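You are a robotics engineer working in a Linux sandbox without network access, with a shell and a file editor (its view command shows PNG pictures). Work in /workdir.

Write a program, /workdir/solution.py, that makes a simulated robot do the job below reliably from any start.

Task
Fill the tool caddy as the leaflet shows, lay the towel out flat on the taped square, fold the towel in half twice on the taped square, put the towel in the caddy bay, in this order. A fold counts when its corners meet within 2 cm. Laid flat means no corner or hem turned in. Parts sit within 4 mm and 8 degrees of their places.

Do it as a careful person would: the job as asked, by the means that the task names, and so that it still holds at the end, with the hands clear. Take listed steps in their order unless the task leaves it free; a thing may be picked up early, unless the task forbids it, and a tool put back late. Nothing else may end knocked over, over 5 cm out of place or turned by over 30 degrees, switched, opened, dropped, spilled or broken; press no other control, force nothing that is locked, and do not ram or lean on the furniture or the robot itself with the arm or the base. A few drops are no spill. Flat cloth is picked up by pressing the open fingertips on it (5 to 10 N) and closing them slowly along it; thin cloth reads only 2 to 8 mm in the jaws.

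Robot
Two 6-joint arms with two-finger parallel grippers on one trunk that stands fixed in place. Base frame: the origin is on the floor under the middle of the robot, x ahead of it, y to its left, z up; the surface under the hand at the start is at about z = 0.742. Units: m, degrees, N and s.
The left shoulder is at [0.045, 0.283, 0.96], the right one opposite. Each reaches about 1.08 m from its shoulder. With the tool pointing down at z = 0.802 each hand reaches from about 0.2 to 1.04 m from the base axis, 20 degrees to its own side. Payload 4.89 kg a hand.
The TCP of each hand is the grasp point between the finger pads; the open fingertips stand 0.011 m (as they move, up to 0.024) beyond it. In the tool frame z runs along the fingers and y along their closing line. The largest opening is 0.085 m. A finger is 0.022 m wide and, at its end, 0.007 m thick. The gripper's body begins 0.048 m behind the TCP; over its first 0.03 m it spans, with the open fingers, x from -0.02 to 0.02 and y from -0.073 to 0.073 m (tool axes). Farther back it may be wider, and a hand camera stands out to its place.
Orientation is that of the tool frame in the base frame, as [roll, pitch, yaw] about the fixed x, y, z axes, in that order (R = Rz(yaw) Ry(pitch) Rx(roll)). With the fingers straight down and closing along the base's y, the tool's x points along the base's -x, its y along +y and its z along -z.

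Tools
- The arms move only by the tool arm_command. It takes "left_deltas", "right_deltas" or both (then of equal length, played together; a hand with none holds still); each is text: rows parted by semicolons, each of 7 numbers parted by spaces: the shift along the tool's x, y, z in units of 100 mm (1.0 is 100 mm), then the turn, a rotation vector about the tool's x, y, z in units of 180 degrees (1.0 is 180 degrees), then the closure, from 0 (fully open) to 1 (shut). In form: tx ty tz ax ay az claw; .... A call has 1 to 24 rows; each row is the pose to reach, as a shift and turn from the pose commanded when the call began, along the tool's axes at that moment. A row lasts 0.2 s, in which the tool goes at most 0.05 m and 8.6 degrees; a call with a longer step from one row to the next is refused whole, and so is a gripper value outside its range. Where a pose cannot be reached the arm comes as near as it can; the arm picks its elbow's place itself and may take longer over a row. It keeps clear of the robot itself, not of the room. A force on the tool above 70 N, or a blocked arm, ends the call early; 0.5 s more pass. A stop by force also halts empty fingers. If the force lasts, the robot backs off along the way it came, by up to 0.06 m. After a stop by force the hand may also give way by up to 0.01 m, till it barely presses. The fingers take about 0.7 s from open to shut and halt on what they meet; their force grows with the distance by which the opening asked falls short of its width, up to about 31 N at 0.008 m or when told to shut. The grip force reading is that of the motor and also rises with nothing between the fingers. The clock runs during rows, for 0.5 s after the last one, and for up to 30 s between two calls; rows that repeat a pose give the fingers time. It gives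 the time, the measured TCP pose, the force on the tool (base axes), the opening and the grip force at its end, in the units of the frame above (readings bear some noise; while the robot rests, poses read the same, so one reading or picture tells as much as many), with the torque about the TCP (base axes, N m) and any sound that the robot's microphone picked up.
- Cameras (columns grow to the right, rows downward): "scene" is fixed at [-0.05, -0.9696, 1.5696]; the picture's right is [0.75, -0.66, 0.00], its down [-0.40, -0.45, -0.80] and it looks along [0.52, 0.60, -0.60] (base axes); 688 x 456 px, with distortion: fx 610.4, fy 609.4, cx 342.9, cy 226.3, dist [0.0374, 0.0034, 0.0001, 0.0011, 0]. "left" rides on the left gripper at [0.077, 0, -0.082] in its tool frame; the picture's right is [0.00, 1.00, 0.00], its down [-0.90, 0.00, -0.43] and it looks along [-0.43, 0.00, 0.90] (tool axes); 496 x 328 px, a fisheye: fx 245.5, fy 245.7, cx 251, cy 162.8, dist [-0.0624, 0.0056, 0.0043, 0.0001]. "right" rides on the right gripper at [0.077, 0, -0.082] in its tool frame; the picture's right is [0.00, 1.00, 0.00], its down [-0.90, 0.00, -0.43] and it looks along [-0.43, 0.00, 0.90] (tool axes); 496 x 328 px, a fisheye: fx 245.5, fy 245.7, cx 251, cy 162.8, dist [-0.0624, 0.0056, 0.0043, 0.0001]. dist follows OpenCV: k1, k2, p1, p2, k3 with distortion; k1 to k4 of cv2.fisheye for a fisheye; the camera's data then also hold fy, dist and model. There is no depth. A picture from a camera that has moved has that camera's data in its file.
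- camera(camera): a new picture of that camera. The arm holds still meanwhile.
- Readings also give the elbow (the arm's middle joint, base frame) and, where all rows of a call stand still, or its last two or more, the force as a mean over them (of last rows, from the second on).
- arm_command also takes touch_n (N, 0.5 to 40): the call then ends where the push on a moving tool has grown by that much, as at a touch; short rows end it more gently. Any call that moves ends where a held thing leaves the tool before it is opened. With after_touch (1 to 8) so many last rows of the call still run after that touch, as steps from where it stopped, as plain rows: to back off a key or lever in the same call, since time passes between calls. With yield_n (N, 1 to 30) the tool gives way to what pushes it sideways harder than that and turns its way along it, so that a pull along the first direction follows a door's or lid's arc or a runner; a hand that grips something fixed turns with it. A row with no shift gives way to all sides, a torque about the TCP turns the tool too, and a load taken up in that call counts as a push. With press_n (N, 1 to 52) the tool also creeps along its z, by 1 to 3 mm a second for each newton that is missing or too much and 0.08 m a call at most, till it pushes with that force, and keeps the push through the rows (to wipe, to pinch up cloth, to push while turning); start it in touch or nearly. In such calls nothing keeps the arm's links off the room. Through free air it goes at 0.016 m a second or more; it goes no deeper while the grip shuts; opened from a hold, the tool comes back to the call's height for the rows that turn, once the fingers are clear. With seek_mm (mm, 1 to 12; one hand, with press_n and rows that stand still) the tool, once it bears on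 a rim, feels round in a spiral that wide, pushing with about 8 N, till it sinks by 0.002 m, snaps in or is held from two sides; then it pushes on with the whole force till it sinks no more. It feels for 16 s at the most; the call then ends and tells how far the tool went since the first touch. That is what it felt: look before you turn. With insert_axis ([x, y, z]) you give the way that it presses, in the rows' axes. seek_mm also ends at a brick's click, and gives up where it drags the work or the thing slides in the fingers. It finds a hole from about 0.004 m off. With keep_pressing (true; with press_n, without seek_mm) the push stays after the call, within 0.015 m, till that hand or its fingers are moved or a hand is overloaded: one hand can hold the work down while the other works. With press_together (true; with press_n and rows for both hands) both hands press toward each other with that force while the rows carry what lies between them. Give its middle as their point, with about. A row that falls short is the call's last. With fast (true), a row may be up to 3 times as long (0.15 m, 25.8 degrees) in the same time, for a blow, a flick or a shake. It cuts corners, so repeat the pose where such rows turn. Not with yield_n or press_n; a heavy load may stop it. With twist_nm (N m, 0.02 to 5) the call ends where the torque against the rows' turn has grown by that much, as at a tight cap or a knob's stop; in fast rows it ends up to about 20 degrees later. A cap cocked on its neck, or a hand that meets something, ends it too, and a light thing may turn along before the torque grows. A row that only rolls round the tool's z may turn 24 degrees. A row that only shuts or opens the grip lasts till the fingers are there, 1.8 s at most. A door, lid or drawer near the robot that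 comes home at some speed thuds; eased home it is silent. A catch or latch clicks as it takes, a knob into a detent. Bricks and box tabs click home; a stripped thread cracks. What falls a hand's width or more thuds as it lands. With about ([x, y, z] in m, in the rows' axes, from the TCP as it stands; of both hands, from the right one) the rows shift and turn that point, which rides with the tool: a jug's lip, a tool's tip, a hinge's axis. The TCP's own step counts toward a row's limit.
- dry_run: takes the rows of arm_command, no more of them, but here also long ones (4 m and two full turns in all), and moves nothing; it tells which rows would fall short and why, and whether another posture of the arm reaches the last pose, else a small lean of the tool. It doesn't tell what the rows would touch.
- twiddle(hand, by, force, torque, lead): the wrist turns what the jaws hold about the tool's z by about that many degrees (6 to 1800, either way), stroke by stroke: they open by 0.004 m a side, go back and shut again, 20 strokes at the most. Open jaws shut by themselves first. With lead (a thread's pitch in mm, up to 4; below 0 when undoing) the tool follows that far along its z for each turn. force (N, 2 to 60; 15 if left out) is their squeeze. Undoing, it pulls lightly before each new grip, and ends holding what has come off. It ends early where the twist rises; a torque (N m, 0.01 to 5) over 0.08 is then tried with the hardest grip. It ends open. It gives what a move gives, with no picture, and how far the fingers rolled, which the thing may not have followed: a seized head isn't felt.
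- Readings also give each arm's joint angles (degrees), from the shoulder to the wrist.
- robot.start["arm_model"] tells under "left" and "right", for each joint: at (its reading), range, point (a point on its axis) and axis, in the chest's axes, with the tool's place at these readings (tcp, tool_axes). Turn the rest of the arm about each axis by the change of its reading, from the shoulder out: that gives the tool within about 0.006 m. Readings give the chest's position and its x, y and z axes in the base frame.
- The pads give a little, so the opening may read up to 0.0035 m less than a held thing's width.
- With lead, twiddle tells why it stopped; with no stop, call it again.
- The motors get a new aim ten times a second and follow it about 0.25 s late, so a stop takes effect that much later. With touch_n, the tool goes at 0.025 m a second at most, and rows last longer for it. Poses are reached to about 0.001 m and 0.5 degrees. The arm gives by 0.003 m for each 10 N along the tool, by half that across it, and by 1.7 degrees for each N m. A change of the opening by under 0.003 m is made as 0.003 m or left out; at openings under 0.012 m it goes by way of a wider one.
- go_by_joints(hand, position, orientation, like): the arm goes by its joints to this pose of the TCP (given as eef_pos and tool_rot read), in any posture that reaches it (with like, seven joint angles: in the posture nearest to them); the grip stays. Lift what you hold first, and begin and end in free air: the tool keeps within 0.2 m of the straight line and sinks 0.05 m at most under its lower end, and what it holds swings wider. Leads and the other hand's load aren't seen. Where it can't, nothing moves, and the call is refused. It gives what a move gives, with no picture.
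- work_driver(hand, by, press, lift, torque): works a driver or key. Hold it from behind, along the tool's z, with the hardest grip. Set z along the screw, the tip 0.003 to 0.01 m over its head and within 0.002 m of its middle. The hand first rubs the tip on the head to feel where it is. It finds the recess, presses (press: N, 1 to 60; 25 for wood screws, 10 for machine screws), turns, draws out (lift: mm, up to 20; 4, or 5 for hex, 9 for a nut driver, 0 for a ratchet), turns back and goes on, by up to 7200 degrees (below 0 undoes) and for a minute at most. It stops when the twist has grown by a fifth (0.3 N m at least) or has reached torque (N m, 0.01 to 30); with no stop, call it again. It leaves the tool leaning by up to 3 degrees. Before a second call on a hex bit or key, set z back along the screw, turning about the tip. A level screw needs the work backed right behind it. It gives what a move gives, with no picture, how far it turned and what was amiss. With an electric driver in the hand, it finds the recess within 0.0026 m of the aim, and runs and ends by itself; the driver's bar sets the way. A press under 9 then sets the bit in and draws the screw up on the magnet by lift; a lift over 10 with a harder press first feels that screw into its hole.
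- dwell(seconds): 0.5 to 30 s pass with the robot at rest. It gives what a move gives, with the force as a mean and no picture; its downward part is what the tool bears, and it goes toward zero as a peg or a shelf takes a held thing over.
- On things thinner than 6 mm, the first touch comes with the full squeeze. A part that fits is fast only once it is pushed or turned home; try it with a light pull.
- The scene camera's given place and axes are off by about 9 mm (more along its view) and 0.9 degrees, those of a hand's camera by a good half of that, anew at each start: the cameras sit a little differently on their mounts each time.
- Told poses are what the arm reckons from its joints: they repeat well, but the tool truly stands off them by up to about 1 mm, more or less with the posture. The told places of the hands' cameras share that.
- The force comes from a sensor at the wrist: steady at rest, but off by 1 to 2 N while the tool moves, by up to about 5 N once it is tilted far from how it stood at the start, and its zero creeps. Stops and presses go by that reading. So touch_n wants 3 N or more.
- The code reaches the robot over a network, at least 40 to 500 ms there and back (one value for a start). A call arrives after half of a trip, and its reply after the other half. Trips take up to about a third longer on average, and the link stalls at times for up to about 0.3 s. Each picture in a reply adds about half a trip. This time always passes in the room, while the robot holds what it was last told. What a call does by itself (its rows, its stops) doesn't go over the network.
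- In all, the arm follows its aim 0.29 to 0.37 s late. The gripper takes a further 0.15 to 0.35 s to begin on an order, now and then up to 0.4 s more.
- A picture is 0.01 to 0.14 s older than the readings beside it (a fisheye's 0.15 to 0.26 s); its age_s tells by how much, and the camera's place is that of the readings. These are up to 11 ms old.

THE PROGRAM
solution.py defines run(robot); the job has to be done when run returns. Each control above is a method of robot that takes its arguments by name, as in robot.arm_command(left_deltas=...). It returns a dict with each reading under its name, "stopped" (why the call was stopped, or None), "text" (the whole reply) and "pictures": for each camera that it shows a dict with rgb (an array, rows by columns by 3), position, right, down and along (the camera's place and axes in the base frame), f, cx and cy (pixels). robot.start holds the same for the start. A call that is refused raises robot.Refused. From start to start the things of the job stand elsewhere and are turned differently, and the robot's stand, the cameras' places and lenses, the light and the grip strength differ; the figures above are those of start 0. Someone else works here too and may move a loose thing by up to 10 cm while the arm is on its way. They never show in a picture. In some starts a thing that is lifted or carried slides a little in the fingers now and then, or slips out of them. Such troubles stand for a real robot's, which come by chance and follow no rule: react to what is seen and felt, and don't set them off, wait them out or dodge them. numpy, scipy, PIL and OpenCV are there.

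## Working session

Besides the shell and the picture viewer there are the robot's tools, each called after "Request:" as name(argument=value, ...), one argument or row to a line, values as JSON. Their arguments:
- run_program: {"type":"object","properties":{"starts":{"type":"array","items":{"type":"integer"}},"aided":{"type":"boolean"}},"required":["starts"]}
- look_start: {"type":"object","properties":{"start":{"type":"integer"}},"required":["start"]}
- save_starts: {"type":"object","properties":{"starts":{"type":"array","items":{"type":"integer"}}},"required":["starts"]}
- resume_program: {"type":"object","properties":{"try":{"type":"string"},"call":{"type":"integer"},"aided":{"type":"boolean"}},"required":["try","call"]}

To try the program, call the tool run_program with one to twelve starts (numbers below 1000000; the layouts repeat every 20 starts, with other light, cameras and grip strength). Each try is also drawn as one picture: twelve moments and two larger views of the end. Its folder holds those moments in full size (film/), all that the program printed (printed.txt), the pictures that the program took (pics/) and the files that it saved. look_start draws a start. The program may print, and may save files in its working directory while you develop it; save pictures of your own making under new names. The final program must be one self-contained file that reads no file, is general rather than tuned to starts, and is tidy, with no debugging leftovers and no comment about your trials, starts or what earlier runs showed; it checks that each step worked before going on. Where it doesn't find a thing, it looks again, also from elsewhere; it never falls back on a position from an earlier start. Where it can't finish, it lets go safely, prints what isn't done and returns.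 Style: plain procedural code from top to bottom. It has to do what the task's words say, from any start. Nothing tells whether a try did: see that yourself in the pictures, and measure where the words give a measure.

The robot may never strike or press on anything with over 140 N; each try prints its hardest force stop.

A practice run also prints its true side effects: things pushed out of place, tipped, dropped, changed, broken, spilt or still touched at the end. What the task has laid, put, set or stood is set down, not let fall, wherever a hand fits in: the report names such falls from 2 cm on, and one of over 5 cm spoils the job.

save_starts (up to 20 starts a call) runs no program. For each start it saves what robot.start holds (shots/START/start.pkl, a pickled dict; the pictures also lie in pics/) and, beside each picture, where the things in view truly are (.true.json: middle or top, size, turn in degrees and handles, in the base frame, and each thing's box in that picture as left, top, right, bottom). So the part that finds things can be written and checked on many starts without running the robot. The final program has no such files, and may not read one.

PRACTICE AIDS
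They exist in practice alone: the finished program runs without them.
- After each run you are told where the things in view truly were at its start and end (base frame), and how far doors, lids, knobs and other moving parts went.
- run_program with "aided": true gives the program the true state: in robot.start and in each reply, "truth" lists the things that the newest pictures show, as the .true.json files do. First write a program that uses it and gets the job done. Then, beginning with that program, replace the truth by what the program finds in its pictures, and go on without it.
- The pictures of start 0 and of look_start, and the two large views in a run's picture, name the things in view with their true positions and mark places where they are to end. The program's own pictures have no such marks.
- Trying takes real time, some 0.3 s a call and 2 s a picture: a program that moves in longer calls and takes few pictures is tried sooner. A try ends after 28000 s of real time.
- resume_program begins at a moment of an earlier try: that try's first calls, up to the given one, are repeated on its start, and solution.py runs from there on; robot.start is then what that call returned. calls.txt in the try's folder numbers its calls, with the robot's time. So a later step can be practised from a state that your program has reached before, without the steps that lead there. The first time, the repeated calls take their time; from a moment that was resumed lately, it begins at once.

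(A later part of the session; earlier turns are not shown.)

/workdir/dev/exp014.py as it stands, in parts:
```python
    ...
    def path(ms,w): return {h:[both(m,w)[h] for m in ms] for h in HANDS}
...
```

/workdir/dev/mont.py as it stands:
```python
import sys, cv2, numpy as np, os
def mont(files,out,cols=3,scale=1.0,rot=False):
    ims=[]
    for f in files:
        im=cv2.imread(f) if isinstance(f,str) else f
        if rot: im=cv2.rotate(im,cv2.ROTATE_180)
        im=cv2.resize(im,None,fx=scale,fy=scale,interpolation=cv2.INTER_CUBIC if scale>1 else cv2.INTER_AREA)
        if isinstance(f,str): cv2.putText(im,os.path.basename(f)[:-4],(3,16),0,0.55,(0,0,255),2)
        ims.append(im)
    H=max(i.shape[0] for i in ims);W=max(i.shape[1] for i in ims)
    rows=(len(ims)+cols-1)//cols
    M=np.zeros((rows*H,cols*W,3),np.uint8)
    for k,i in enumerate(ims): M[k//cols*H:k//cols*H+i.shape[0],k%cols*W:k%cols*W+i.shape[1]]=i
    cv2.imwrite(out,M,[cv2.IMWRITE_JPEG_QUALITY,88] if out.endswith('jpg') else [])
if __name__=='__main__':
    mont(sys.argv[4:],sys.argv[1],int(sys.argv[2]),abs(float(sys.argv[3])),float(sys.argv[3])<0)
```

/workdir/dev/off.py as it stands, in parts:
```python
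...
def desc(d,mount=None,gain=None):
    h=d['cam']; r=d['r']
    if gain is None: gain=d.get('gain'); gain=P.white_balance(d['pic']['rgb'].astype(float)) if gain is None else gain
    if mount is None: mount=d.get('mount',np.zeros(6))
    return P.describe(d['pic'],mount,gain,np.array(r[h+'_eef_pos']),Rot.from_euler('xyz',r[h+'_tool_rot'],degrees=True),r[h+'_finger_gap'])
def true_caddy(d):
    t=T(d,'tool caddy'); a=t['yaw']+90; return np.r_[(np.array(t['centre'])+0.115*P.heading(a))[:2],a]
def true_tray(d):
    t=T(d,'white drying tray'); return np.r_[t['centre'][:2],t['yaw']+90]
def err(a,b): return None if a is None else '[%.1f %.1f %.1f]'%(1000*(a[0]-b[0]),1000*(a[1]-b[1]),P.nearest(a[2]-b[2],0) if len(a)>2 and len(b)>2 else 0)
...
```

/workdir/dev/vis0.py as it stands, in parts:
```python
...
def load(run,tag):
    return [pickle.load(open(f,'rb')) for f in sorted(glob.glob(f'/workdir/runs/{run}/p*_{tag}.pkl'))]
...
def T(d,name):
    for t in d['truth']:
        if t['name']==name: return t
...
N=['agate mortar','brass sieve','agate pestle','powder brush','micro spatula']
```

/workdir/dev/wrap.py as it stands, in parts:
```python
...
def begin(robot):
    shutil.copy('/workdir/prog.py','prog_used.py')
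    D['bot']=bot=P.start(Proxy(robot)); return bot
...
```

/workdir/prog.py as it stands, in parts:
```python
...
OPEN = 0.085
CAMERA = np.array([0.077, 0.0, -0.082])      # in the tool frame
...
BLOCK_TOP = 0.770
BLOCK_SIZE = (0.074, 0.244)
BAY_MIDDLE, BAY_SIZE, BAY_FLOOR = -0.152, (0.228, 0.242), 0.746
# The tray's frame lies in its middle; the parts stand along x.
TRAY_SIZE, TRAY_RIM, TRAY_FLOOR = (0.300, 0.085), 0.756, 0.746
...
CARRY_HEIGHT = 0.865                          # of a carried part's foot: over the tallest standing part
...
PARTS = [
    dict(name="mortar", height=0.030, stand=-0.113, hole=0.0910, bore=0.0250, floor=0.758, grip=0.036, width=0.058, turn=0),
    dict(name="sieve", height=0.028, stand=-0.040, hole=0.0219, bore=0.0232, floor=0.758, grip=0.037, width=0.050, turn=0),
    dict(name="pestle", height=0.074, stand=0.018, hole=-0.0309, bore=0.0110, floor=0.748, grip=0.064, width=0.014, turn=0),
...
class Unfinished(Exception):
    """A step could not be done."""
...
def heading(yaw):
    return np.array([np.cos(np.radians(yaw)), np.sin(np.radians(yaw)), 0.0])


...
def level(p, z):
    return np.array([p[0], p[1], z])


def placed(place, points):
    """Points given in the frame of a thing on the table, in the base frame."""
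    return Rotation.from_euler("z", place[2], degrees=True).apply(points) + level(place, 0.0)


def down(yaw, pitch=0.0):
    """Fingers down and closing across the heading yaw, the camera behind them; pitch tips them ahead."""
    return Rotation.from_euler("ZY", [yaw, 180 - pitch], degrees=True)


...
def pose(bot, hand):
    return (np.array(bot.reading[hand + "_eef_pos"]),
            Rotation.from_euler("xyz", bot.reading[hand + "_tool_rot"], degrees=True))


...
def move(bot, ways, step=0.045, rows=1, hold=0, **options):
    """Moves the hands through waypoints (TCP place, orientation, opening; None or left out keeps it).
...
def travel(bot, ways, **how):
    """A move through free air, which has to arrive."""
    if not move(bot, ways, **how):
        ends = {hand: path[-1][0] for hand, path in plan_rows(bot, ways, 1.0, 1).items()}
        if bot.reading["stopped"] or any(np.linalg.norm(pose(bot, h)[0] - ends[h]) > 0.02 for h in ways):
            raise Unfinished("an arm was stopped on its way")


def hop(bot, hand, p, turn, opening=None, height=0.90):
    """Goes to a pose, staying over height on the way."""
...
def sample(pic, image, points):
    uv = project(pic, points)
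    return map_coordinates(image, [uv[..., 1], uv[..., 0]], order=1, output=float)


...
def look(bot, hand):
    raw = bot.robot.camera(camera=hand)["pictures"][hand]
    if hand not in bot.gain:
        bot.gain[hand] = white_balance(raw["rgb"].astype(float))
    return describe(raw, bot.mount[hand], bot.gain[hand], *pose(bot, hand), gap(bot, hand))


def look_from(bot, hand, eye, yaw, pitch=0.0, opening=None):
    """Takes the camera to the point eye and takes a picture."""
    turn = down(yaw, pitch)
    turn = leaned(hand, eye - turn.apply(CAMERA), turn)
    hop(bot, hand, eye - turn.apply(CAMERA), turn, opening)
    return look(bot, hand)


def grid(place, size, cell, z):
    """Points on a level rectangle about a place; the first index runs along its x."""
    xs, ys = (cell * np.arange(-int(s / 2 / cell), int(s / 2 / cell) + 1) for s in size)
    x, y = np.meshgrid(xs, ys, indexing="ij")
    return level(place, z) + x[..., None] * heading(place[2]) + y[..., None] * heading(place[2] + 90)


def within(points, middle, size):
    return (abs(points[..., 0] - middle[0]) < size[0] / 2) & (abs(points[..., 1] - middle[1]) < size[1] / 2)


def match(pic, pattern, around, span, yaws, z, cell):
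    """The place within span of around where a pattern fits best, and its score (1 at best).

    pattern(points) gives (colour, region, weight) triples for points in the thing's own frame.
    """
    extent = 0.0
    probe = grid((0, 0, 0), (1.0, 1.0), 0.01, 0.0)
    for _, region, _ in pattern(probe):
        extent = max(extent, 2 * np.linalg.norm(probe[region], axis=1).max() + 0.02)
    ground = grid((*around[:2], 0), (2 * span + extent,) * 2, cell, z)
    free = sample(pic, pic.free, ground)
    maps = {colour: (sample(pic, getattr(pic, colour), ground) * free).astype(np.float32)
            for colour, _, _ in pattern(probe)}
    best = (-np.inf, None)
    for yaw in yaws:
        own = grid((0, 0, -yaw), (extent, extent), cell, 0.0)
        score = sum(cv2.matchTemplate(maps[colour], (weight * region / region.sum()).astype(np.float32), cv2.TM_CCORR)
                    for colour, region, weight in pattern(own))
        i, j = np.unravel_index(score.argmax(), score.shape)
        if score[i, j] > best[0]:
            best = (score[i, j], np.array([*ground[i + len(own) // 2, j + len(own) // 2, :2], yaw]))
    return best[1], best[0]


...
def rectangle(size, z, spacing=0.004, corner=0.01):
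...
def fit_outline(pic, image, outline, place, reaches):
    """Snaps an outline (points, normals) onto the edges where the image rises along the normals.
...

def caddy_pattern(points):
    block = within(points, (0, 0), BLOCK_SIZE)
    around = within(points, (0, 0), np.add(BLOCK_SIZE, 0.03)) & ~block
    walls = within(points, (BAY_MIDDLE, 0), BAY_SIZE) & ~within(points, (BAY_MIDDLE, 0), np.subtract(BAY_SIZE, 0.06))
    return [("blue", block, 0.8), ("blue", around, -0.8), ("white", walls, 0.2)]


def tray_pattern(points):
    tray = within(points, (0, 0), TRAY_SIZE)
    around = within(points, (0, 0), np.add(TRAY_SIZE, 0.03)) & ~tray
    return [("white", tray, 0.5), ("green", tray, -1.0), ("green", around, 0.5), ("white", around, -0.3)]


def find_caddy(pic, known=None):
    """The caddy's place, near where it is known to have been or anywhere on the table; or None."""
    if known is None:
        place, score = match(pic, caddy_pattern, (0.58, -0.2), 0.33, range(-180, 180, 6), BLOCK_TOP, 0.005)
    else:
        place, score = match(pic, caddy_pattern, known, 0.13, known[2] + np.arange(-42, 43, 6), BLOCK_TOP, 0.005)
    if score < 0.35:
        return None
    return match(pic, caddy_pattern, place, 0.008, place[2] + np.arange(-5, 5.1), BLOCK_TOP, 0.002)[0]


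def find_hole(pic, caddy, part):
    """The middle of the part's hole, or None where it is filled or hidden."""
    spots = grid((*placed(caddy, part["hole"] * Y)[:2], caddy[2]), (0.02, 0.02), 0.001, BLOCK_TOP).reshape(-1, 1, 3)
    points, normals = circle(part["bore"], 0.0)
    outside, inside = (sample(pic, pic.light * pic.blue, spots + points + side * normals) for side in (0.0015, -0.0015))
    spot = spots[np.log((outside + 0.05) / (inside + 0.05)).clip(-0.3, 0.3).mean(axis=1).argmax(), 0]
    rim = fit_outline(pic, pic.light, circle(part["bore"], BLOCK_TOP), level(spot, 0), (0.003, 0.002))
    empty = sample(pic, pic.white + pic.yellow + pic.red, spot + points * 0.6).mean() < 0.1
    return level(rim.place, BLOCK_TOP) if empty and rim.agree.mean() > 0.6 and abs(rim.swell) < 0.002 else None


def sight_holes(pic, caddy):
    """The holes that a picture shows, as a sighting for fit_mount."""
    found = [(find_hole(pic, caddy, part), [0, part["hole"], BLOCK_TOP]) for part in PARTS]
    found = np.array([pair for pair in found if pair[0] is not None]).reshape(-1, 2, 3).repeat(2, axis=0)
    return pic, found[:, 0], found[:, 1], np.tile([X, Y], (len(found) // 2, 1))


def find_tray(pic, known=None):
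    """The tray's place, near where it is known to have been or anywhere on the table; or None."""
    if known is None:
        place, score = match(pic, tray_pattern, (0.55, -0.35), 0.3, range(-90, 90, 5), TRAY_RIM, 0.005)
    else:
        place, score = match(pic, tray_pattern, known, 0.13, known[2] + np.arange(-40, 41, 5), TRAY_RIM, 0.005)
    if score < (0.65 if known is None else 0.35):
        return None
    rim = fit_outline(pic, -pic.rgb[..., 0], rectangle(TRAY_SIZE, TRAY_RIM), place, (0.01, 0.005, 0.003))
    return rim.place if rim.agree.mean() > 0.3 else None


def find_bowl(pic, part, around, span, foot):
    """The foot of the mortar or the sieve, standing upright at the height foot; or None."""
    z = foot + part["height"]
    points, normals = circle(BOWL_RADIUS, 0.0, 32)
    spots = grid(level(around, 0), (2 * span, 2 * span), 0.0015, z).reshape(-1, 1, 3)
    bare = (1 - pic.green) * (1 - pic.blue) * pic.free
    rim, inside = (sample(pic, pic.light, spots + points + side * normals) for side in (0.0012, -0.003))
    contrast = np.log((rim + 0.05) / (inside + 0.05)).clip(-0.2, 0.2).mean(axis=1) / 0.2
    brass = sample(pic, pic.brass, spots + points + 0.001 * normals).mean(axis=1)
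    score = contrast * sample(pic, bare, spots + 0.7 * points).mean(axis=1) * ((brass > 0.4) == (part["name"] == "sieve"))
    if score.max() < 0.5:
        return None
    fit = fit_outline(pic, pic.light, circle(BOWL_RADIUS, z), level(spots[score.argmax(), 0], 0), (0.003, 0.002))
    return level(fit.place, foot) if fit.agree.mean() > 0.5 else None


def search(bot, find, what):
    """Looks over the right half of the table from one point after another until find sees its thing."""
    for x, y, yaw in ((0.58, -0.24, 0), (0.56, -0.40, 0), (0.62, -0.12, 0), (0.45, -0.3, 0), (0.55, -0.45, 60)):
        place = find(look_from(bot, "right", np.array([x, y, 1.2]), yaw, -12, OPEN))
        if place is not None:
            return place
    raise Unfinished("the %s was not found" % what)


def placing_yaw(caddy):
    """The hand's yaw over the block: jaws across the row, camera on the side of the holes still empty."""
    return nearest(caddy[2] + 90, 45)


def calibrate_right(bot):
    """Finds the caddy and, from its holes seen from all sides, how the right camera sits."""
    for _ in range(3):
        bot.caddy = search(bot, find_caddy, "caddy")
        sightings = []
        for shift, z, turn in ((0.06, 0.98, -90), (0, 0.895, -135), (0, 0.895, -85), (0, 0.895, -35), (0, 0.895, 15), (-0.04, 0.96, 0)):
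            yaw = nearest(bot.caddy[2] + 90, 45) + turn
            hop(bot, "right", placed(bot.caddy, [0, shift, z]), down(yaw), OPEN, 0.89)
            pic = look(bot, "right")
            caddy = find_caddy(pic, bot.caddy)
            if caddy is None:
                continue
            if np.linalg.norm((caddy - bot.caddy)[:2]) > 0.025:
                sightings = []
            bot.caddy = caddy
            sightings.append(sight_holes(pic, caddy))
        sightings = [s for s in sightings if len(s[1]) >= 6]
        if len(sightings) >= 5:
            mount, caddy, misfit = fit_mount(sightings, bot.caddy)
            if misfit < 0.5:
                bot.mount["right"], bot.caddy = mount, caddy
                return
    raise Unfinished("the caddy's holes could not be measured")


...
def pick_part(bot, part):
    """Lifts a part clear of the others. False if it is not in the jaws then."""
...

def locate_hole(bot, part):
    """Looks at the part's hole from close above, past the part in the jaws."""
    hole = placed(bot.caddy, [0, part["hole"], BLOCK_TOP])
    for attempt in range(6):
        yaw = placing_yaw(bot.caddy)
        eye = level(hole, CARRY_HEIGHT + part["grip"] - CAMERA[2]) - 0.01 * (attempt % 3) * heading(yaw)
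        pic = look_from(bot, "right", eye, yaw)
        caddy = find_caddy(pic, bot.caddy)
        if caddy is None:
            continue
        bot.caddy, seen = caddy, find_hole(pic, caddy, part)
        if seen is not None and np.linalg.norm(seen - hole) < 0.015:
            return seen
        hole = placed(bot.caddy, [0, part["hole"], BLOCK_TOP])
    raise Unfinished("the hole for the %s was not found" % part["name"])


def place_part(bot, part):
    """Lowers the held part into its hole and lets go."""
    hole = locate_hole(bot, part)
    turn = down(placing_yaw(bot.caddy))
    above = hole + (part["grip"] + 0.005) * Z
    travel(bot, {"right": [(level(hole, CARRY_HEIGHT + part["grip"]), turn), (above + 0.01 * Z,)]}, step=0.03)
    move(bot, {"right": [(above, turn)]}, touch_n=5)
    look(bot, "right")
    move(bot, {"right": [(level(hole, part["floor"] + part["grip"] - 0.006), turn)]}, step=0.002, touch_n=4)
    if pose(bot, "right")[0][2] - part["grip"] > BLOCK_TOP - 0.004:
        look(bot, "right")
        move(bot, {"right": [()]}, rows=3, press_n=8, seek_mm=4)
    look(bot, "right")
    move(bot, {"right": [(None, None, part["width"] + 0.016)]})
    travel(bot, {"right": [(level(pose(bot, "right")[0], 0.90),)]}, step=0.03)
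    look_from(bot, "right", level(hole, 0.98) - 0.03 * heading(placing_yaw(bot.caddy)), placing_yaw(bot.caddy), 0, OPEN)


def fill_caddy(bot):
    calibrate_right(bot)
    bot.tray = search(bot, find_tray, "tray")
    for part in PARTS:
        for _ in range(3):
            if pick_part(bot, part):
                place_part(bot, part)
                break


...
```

View /workdir/v/a.png

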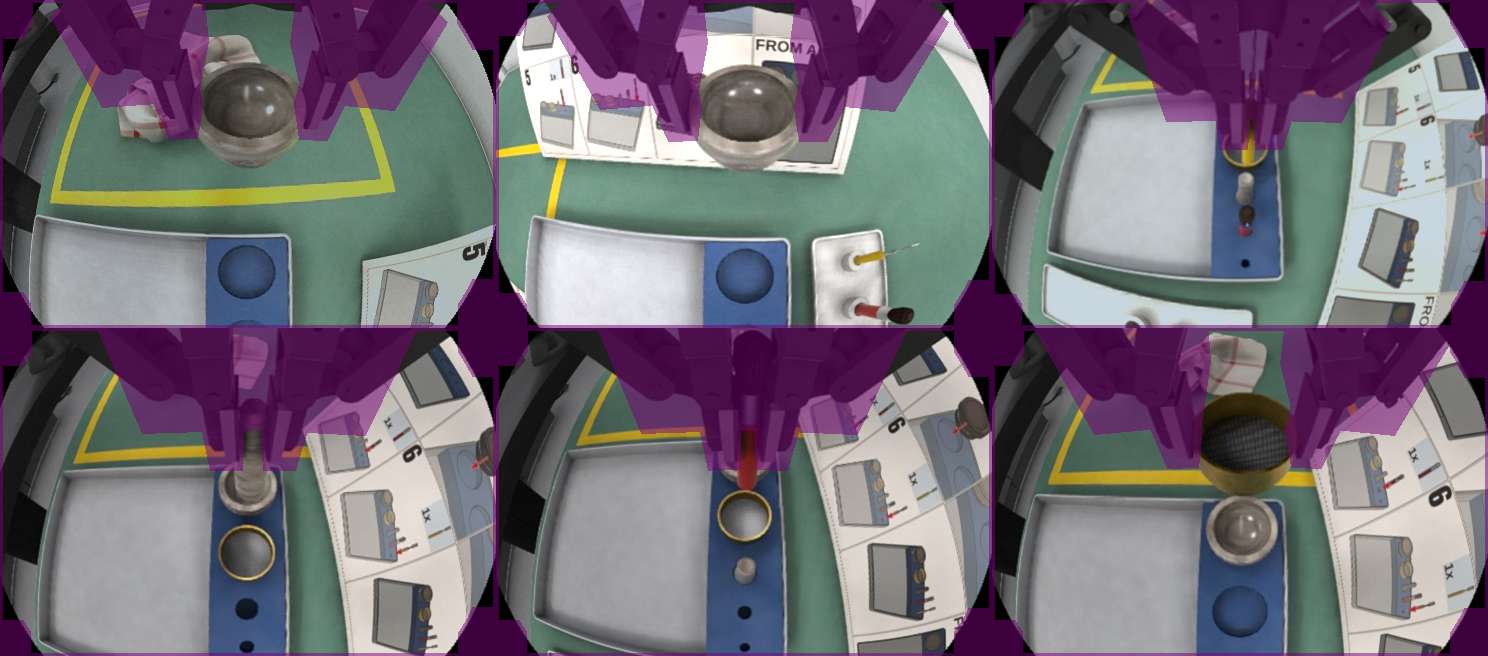

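```bash
cd /workdir; python3 - <<'E'
import sys; sys.path.insert(0,'dev')
from off import *
import re
for s in (2,15,17):
    L=open(f'runs/015_start{s}/log.txt').read()
    for k,part in enumerate(P.PARTS):
        n=part['name']; m=re.search(r'locate_hole\(%s\) -> (\S+)'%n,L)
        if not m: continue
        hole=np.array(eval(m.group(1))); D=load(f'015_start{s}','place_part-'+n)
        d=D[0]; t=T(d,N[k]); tcp=np.array(d['r']['right_eef_pos']); fin=T(D[-1],N[k])
        d0=load(f'015_start{s}','pick_part-'+n)[0]; t0=T(d0,N[k])
        print(s,n,'tcp-hole',err(tcp[:2],hole[:2]),'part-tcp',t and err(t['centre'][:2],tcp[:2]),t and t['tilt'],'final-hole',fin and err(fin['centre'][:2],hole[:2]),'rot',d['r']['right_tool_rot'],'| pick part-tcp',t0 and err(t0['centre'][:2],d0['r']['right_eef_pos'][:2]),d0['r']['right_tool_rot'])
E
grep -A9 "locate_hole(sieve" runs/015_start2/log.txt | cut -c1-120
```

```text
2 mortar tcp-hole [-0.5 -0.2 0.0] part-tcp [-0.1 -0.5 0.0] 1 final-hole [-1.6 0.3 0.0] rot [-179.8, 0.0, -160.4] | pick part-tcp [-0.6 -0.1 0.0] [179.7, -0.1, -179.8]
2 sieve tcp-hole [0.2 0.9 0.0] part-tcp [-0.7 0.1 0.0] 0 final-hole [-2.5 -3.0 0.0] rot [179.7, -0.1, -160.3] | pick part-tcp [-1.0 0.0 0.0] [179.7, -0.1, -179.6]
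2 pestle tcp-hole [-0.3 -0.1 0.0] part-tcp [-0.2 -0.5 0.0] 1 final-hole [0.5 0.4 0.0] rot [179.7, -0.1, -161.8] | pick part-tcp [0.1 0.1 0.0] [-179.7, -0.3, -179.8]
2 brush tcp-hole [0.4 0.5 0.0] part-tcp [0.6 0.5 0.0] 0 final-hole [2.0 0.0 0.0] rot [179.7, -0.2, -161.2] | pick part-tcp [1.2 0.0 0.0] [179.7, -0.1, -179.6]
2 spatula tcp-hole [-0.6 0.2 0.0] part-tcp [1.4 0.3 0.0] 0 final-hole [0.8 0.5 0.0] rot [179.8, 0.1, -161.3] | pick part-tcp [-0.2 1.2 0.0] [-179.9, -0.1, -89.6]
15 mortar tcp-hole [0.1 -0.5 0.0] part-tcp [-0.1 1.4 0.0] 0 final-hole [0.0 1.9 0.0] rot [179.9, 0.1, -88.6] | pick part-tcp [0.9 0.1 0.0] [-179.8, 0.3, -174.8]
15 sieve tcp-hole [-0.1 -0.1 0.0] part-tcp [0.0 0.7 0.0] 0 final-hole [-2.1 1.6 0.0] rot [-179.5, 0.1, -89.7] | pick part-tcp [0.7 -0.2 0.0] [-179.6, 0.1, -174.3]
15 pestle tcp-hole [0.6 0.2 0.0] part-tcp [-0.4 1.1 0.0] 1 final-hole [0.2 1.3 0.0] rot [180.0, 0.1, -89.6] | pick part-tcp [1.2 0.9 0.0] [179.7, 0.1, -174.4]
15 brush tcp-hole [-0.2 -0.2 0.0] part-tcp [0.1 0.8 0.0] 0 final-hole [-0.1 1.6 0.0] rot [180.0, -0.1, -89.7] | pick part-tcp [0.3 -0.5 0.0] [180.0, -0.2, -174.8]
15 spatula tcp-hole [0.0 0.1 0.0] part-tcp [-0.3 1.4 0.0] 0 final-hole [0.7 -0.5 0.0] rot [-179.9, 0.1, -89.6] | pick part-tcp [0.2 1.8 0.0] [179.9, 0.3, -84.5]
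17 mortar tcp-hole [0.2 0.4 0.0] part-tcp [0.0 1.4 0.0] 0 final-hole [0.2 1.8 0.0] rot [-180.0, 0.1, -86.8] | pick part-tcp [0.8 0.3 0.0] [-180.0, 0.1, 180.0]
17 sieve tcp-hole [-0.1 0.1 0.0] part-tcp [-0.2 1.9 0.0] 0 final-hole [0.7 2.0 0.0] rot [-179.8, 0.2, -86.5] | pick part-tcp [1.0 0.4 0.0] [179.8, 0.1, 179.9]
17 pestle tcp-hole [-0.3 0.3 0.0] part-tcp [0.3 1.5 0.0] 0 final-hole [1.0 1.8 0.0] rot [179.9, -0.1, -86.6] | pick part-tcp [1.3 0.1 0.0] [179.8, -0.3, 179.6]
17 brush tcp-hole [-0.1 0.4 0.0] part-tcp [0.0 1.2 0.0] 0 final-hole [0.9 1.6 0.0] rot [-179.9, -0.1, -86.6] | pick part-tcp [1.0 0.9 0.0] [179.9, -0.1, 179.6]
      locate_hole(sieve) -> [0.5015,-0.171,0.77]
 55   72.6  130 place_part-sieve   r [0.5014,-0.1715,0.8223] F[0.3,0.4,-0.8] gap 0.0499 g43  
 56   73.7  133 place_part-sieve   r [0.5017,-0.1701,0.8116] F[0.0,0.4,-0.1] gap 0.0499 g44 {'touch_n': 5} 
 57   pic 21 right place_part-sieve
 58   75.6  137 place_part-sieve   r [0.5015,-0.1702,0.8067] F[0.1,0.0,0.6] gap 0.0499 g44 {'touch_n': 4} ["stopped in r
 59   pic 22 right place_part-sieve
 60   93.1  190 place_part-sieve   r [0.4995,-0.1733,0.7977] F[4.5,-1.1,5.2] gap 0.0499 g43 {'press_n': 8, 'seek_mm': 4}
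 61   pic 23 right place_part-sieve
 62   95.1  194 place_part-sieve   r [0.4995,-0.1734,0.7976] F[1.4,0.0,-0.5] gap 0.0659 g0  
 63   96.6  196 place_part-sieve   r [0.4977,-0.1721,0.8977] F[-0.3,-0.5,-0.1] gap 0.0659 g0  
```

```bash
cd /workdir; python3 - <<'E'
s=open('prog.py').read()
def rep(a,b,cnt=1):
    global s
    assert s.count(a)>=1,a
    s=s.replace(a,b)
def between(a,b,new):
    global s
    i=s.index(a); j=s.index(b,i); s=s[:i]+new+s[j:]
rep("hole=0.0910, bore=0.0250, floor=0.758","hole=0.0910, bore=0.0250, floor=0.760")
rep("hole=0.0219, bore=0.0232, floor=0.758","hole=0.0219, bore=0.0232, floor=0.762")
between("    free = sample(pic, pic.free, ground)","        i, j = np.unravel","""    free = sample(pic, pic.free, ground).astype(np.float32)
    maps = {colour: sample(pic, getattr(pic, colour), ground).astype(np.float32) * free for colour, _, _ in pattern(probe)}
    best = (-np.inf, None)
    for yaw in yaws:
        own, score = grid((0, 0, -yaw), (extent, extent), cell, 0.0), 0.0
        for colour, region, weight in pattern(own):
            kernel = (region / region.sum()).astype(np.float32)
            seen = cv2.matchTemplate(free, kernel, cv2.TM_CCORR)
            score += weight * 1.1 * cv2.matchTemplate(maps[colour], kernel, cv2.TM_CCORR) / (seen + 0.1)
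""")
between("def caddy_pattern","def find_hole",'''def caddy_pattern(points):
    block, bay = within(points, (0, 0), BLOCK_SIZE), within(points, (BAY_MIDDLE, 0), BAY_SIZE)
    by_block = within(points, (0, 0), np.add(BLOCK_SIZE, 0.03)) & ~block
    around = within(points, (CADDY_MIDDLE, 0), np.add(CADDY_SIZE, 0.03)) & ~within(points, (CADDY_MIDDLE, 0), CADDY_SIZE)
    return [("blue", block, 0.5), ("blue", by_block, -0.5), ("white", bay, 0.2), ("green", block | bay, -1.0),
            ("green", around, 0.3)]


def tray_pattern(points):
    tray = within(points, (0, 0), TRAY_SIZE)
    around = within(points, (0, 0), np.add(TRAY_SIZE, 0.03)) & ~tray
    return [("white", tray, 0.5), ("green", tray, -1.0), ("green", around, 0.5), ("white", around, -0.3)]


def find_caddy(pic, known=None):
    """The caddy's place, close to where it is known to have been or else anywhere on the table; or None."""
    if known is None:
        known = match(pic, caddy_pattern, (0.58, -0.2), 0.33, range(-180, 180, 6), BLOCK_TOP, 0.005)[0]
    place, score = match(pic, caddy_pattern, known, 0.024, known[2] + np.arange(-6, 6.1), BLOCK_TOP, 0.002)
    return place if score > 0.55 and abs(place - known)[:2].max() < 0.02 else None


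''')
between("def find_tray","def find_bowl",'''def find_tray(pic, known=None):
    """The tray's place, close to where it is known to have been or else anywhere on the table; or None."""
    if known is None:
        place, score = match(pic, tray_pattern, (0.55, -0.35), 0.3, range(-90, 90, 5), TRAY_RIM, 0.005)
    else:
        place, score = match(pic, tray_pattern, known, 0.03, known[2] + np.arange(-9, 10, 3), TRAY_RIM, 0.004)
    rim = fit_outline(pic, -pic.rgb[..., 0], rectangle(TRAY_SIZE, TRAY_RIM), place, (0.01, 0.005, 0.003))
    ends = rim.agree[abs(rectangle(TRAY_SIZE, TRAY_RIM)[1][:, 0]) > 0]
    return rim.place if score > 0.6 and rim.agree.mean() > 0.3 and ends.mean() > 0.2 else None


''')
rep("BLOCK_SIZE = (0.074, 0.244)\n","BLOCK_SIZE = (0.074, 0.244)\nCADDY_MIDDLE, CADDY_SIZE = -0.115, (0.310, 0.250)\n")
between("        for shift, z, turn in ((0.06","        sightings = [s for s","""        for shift, z, turn in ((0.05, 0.98, -90), (0, 0.895, -135), (0, 0.895, -85), (0, 0.895, -35),
                               (0, 0.895, 15), (-0.04, 0.96, 0)):
            hop(bot, "right", placed(bot.caddy, [0, shift, z]), down(placing_yaw(bot.caddy) + turn), OPEN, 0.89)
            pic = look(bot, "right")
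            caddy = find_caddy(pic, bot.caddy)
            if caddy is None:
                break
            sightings.append(sight_holes(pic, caddy))
""")
between("def locate_hole","def fill_caddy",'''def locate_hole(bot, part):
    """Looks at the part's hole from close above, past the part in the jaws."""
    for back in (0.015, 0.0, 0.03, 0.015):
        yaw = placing_yaw(bot.caddy)
        eye = placed(bot.caddy, [0, part["hole"], CARRY_HEIGHT + part["grip"] - CAMERA[2]]) - back * heading(yaw)
        pic = look_from(bot, "right", eye, yaw)
        caddy = find_caddy(pic, bot.caddy)
        bot.caddy = search(bot, find_caddy, "caddy") if caddy is None else caddy
        hole = None if caddy is None else find_hole(pic, caddy, part)
        if hole is not None:
            return hole
    raise Unfinished("the hole for the %s was not found" % part["name"])


def place_part(bot, part):
    """Lowers the held part into its hole and lets go."""
    def foot_height():
        return pose(bot, "right")[0][2] - part["grip"]

    for _ in range(3):
        hole = locate_hole(bot, part)
        turn = down(placing_yaw(bot.caddy))
        above = hole + (part["grip"] + 0.003) * Z
        travel(bot, {"right": [(level(hole, CARRY_HEIGHT + part["grip"]), turn), (above + 0.02 * Z,)]}, step=0.03)
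        if move(bot, {"right": [(above, turn)]}, touch_n=4):
            look(bot, "right")
            move(bot, {"right": [(level(hole, part["floor"] + part["grip"] - 0.005), turn)]}, step=0.002, touch_n=4)
        if foot_height() > part["floor"] + 0.002:
            move(bot, {"right": [()]}, rows=10, press_n=5)
        if foot_height() > BLOCK_TOP - 0.004:
            look(bot, "right")
            move(bot, {"right": [()]}, rows=3, press_n=8, seek_mm=5)
        if foot_height() < BLOCK_TOP - 0.004:
            break
        travel(bot, {"right": [(level(pose(bot, "right")[0], CARRY_HEIGHT + part["grip"]),)]})
    move(bot, {"right": [(None, None, part["width"] + 0.016)]})
    travel(bot, {"right": [(level(pose(bot, "right")[0], 0.90),)]}, step=0.03)
    look_from(bot, "right", level(hole, 0.98) - 0.04 * heading(placing_yaw(bot.caddy)), placing_yaw(bot.caddy), 0, OPEN)


''')
rep("np.array([x, y, 1.2]), yaw, -12, OPEN))","np.array([x, y, 1.2]), yaw, -12))")
open('prog.py','w').write(s)
E
python3 - <<'E'
import sys; sys.path.insert(0,'dev')
from off import *
sc=[]
m=P.match
def mm(*a):
    v=m(*a); sc.append(v[1]); return v
P.match=mm
for s in (0,2,3,5,7,10,15,17):
    print(s,end=' ')
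    for f in sorted(glob.glob(f'runs/015_start{s}/p*.pkl')):
        d=pickle.load(open(f,'rb')); tag=d['tag']
        if tag=='search': 
            p=desc(d); c=P.find_caddy(p); a=sc[-1]; t=P.find_tray(p); print('S%s%.2f T%s%.2f'%(err(c,true_caddy(d)),a,t is not None and T(d,'white drying tray') and err(t,true_tray(d)),sc[-1]),end=' ')
        if tag.startswith(('calib','locate_hole')) and T(d,'tool caddy') and int(f.split('/p')[1][:3])<(12 if s in (0,3,5,7,10) else 45):
            c=P.find_caddy(desc(d),true_caddy(d)+[0.003,-0.004,1.3]); e=c is not None and np.linalg.norm((c-true_caddy(d))[:2])*1000; print('%.0f/%.2f'%(e,sc[-1]),end=' ')
        if tag.startswith('locate_part'):
            c=P.find_tray(desc(d),true_tray(d)+[0.003,-0.004,1.3]); print('t%s/%.2f'%(c is not None and round(np.linalg.norm((c-true_tray(d))[:2])*1000),sc[-1]),end=' ')
    print()
E
```

```text
0 S[-5.8 0.0 0.0]0.90 T[-3.1 3.2 0.6]0.83 4/0.89 4/0.83 4/0.88 4/0.78 5/0.78 6/0.79 S[-2.8 1.0 1.0]0.89 T[-2.2 -1.5 0.0]0.81 t1/0.81 1/0.76 
2 S[-2.4 -6.3 0.0]0.86 T[-3.6 -5.9 0.5]0.87 5/0.89 4/0.90 3/0.88 2/0.88 4/0.90 4/0.90 S[0.6 -0.3 0.0]0.85 T[0.4 -0.5 0.5]0.86 S[-2.4 -1.3 0.0]0.83 T[-0.5 -2.3 0.6]0.83 t1/0.86 1/0.77 1/0.78 t0/0.86 1/0.68 t0/0.87 3/0.65 t1/0.82 1/0.69 t2/0.89 3/0.71 
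3 S[-6.0 -4.1 -1.0]0.88 T[-7.3 -2.2 -0.3]0.84 8/0.91 6/0.86 8/0.90 7/0.91 5/0.87 8/0.89 S[0.0 0.9 -1.0]0.87 T[-1.5 2.1 -0.5]0.84 t1/0.84 4/0.80 
5 S[-3.7 -4.0 0.0]0.89 T[-1.8 -3.2 0.2]0.77 2/0.87 4/0.86 2/0.84 2/0.83 2/0.84 2/0.88 S[-1.7 -2.0 0.0]0.89 T[-0.1 -2.2 0.2]0.78 t1/0.83 2/0.80 
7 S[-5.3 -0.0 0.0]0.84 TFalse0.73 5/0.83 4/0.82 5/0.77 1/0.81 8/0.80 6/0.84 S[-2.3 -0.0 0.0]0.88 T[-2.2 1.2 -0.1]0.76 t1/0.84 3/0.73 
10 S[-1.7 3.0 0.0]0.86 T[-2.4 -0.7 0.5]0.76 2/0.81 4/0.75 4/0.77 1/0.79 4/0.79 4/0.84 S[-3.7 -2.0 0.0]0.90 T[-1.4 -2.3 0.3]0.77 t2/0.80 2/0.78 
15 S[-5.0 -5.0 1.0]0.82 T[-4.4 -5.4 0.5]0.84 6/0.84 5/0.81 5/0.78 6/0.79 6/0.80 7/0.84 S[0.0 -0.0 1.0]0.82 T[-0.5 -0.4 0.5]0.85 t1/0.81 1/0.77 1/0.79 1/0.80 t1/0.83 1/0.64 t1/0.84 2/0.61 t1/0.78 6/0.65 t2/0.87 4/0.69 
17 S[-8.7 -17.0 -1.0]0.82 T[-7.0 -9.2 -0.3]0.89 9/0.84 14/0.75 14/0.77 17/0.76 14/0.75 14/0.80 S[-1.7 -2.0 -1.0]0.88 T[-1.1 -0.5 -0.2]0.88 t1/0.85 2/0.81 2/0.82 t1/0.83 2/0.72 t1/0.85 1/0.68 t1/0.81 2/0.72 t2/0.88 4/0.75 4/0.73 0/0.55 5/0.64 7/0.60 0/0.54 
```

```bash
cd /workdir; cat > dev/ed.py <<'E'
"""tiny editing helpers: from ed import *; rep(a,b); between(a,b,new); save()"""
S={'s':open('/workdir/prog.py').read()}
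def rep(a,b):
    assert a in S['s'],a
    S['s']=S['s'].replace(a,b)
def between(a,b,new):
    s=S['s']; i=s.index(a); j=s.index(b,i+1) if b else len(s); S['s']=s[:i]+new+s[j:]
def save():
    compile(S['s'],'prog.py','exec'); open('/workdir/prog.py','w').write(S['s'])
E
python3 - <<'E'
import sys; sys.path.insert(0,'dev')
from ed import *
rep('''    return [("blue", block, 0.5), ("blue", by_block''','''    taken = within(points, (0, 0), (0.024, 0.23)) | within(points, (0, 0.058), (0.056, 0.128))
    return [("blue", block & ~taken, 0.5), ("blue", by_block''')
rep("known, 0.024, known[2] + np.arange(-6, 6.1), BLOCK_TOP, 0.002)","known, 0.04, known[2] + np.arange(-6, 6.1), BLOCK_TOP, 0.002)")
rep("abs(place - known)[:2].max() < 0.02 else","abs(place - known)[:2].max() < 0.035 else")
save()
E
python3 - <<'E'
import sys; sys.path.insert(0,'dev')
from off import *
sc=[]
m=P.match
def mm(*a):
    v=m(*a); sc.append(v[1]); return v
P.match=mm
for s in (2,15,17):
    print(s,end=' ')
    for f in sorted(glob.glob(f'runs/015_start{s}/p*locate_hole*.pkl')):
        d=pickle.load(open(f,'rb'))
        c=P.find_caddy(desc(d),true_caddy(d)+[0.003,-0.004,1.3]); e=c is not None and np.linalg.norm((c-true_caddy(d))[:2])*1000; print('%.0f/%.2f'%(e,sc[-1]),end=' ')
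    print()
E
cat > dev/sum1.py <<'E'
import sys,glob,re
for f in sorted(glob.glob(f'/workdir/runs/{sys.argv[1]}_*/log.txt')):
    L=open(f).read().split('\n'); out=[]
    for l in L:
        if 'seek_mm' in l: out.append('seek:'+l.split()[3].split('-')[-1]+re.search(r'first touch: (\[.*?\])|$',l).group(0)[12:])
        if l.startswith('##'): out.append(l[:150])
        if 'pick_part(' in l and 'False' in l: out.append(l.strip())
        if 'left the' in l or 'slip' in l or 'thud' in l: out.append(l[:40]+l[-140:])
    print(f.split('/')[-2],out)
E
```

```text
2 3/0.68 2/0.69 5/0.72 3/0.80 1/0.83 1/0.85 
15 2/0.68 2/0.70 2/0.71 1/0.68 1/0.75 4/0.78 2/0.82 
17 1/0.71 1/0.72 2/0.76 1/0.81 2/0.84 2/0.85 1/0.78 4/0.64 3/0.72 3/0.69 4/0.62 
```

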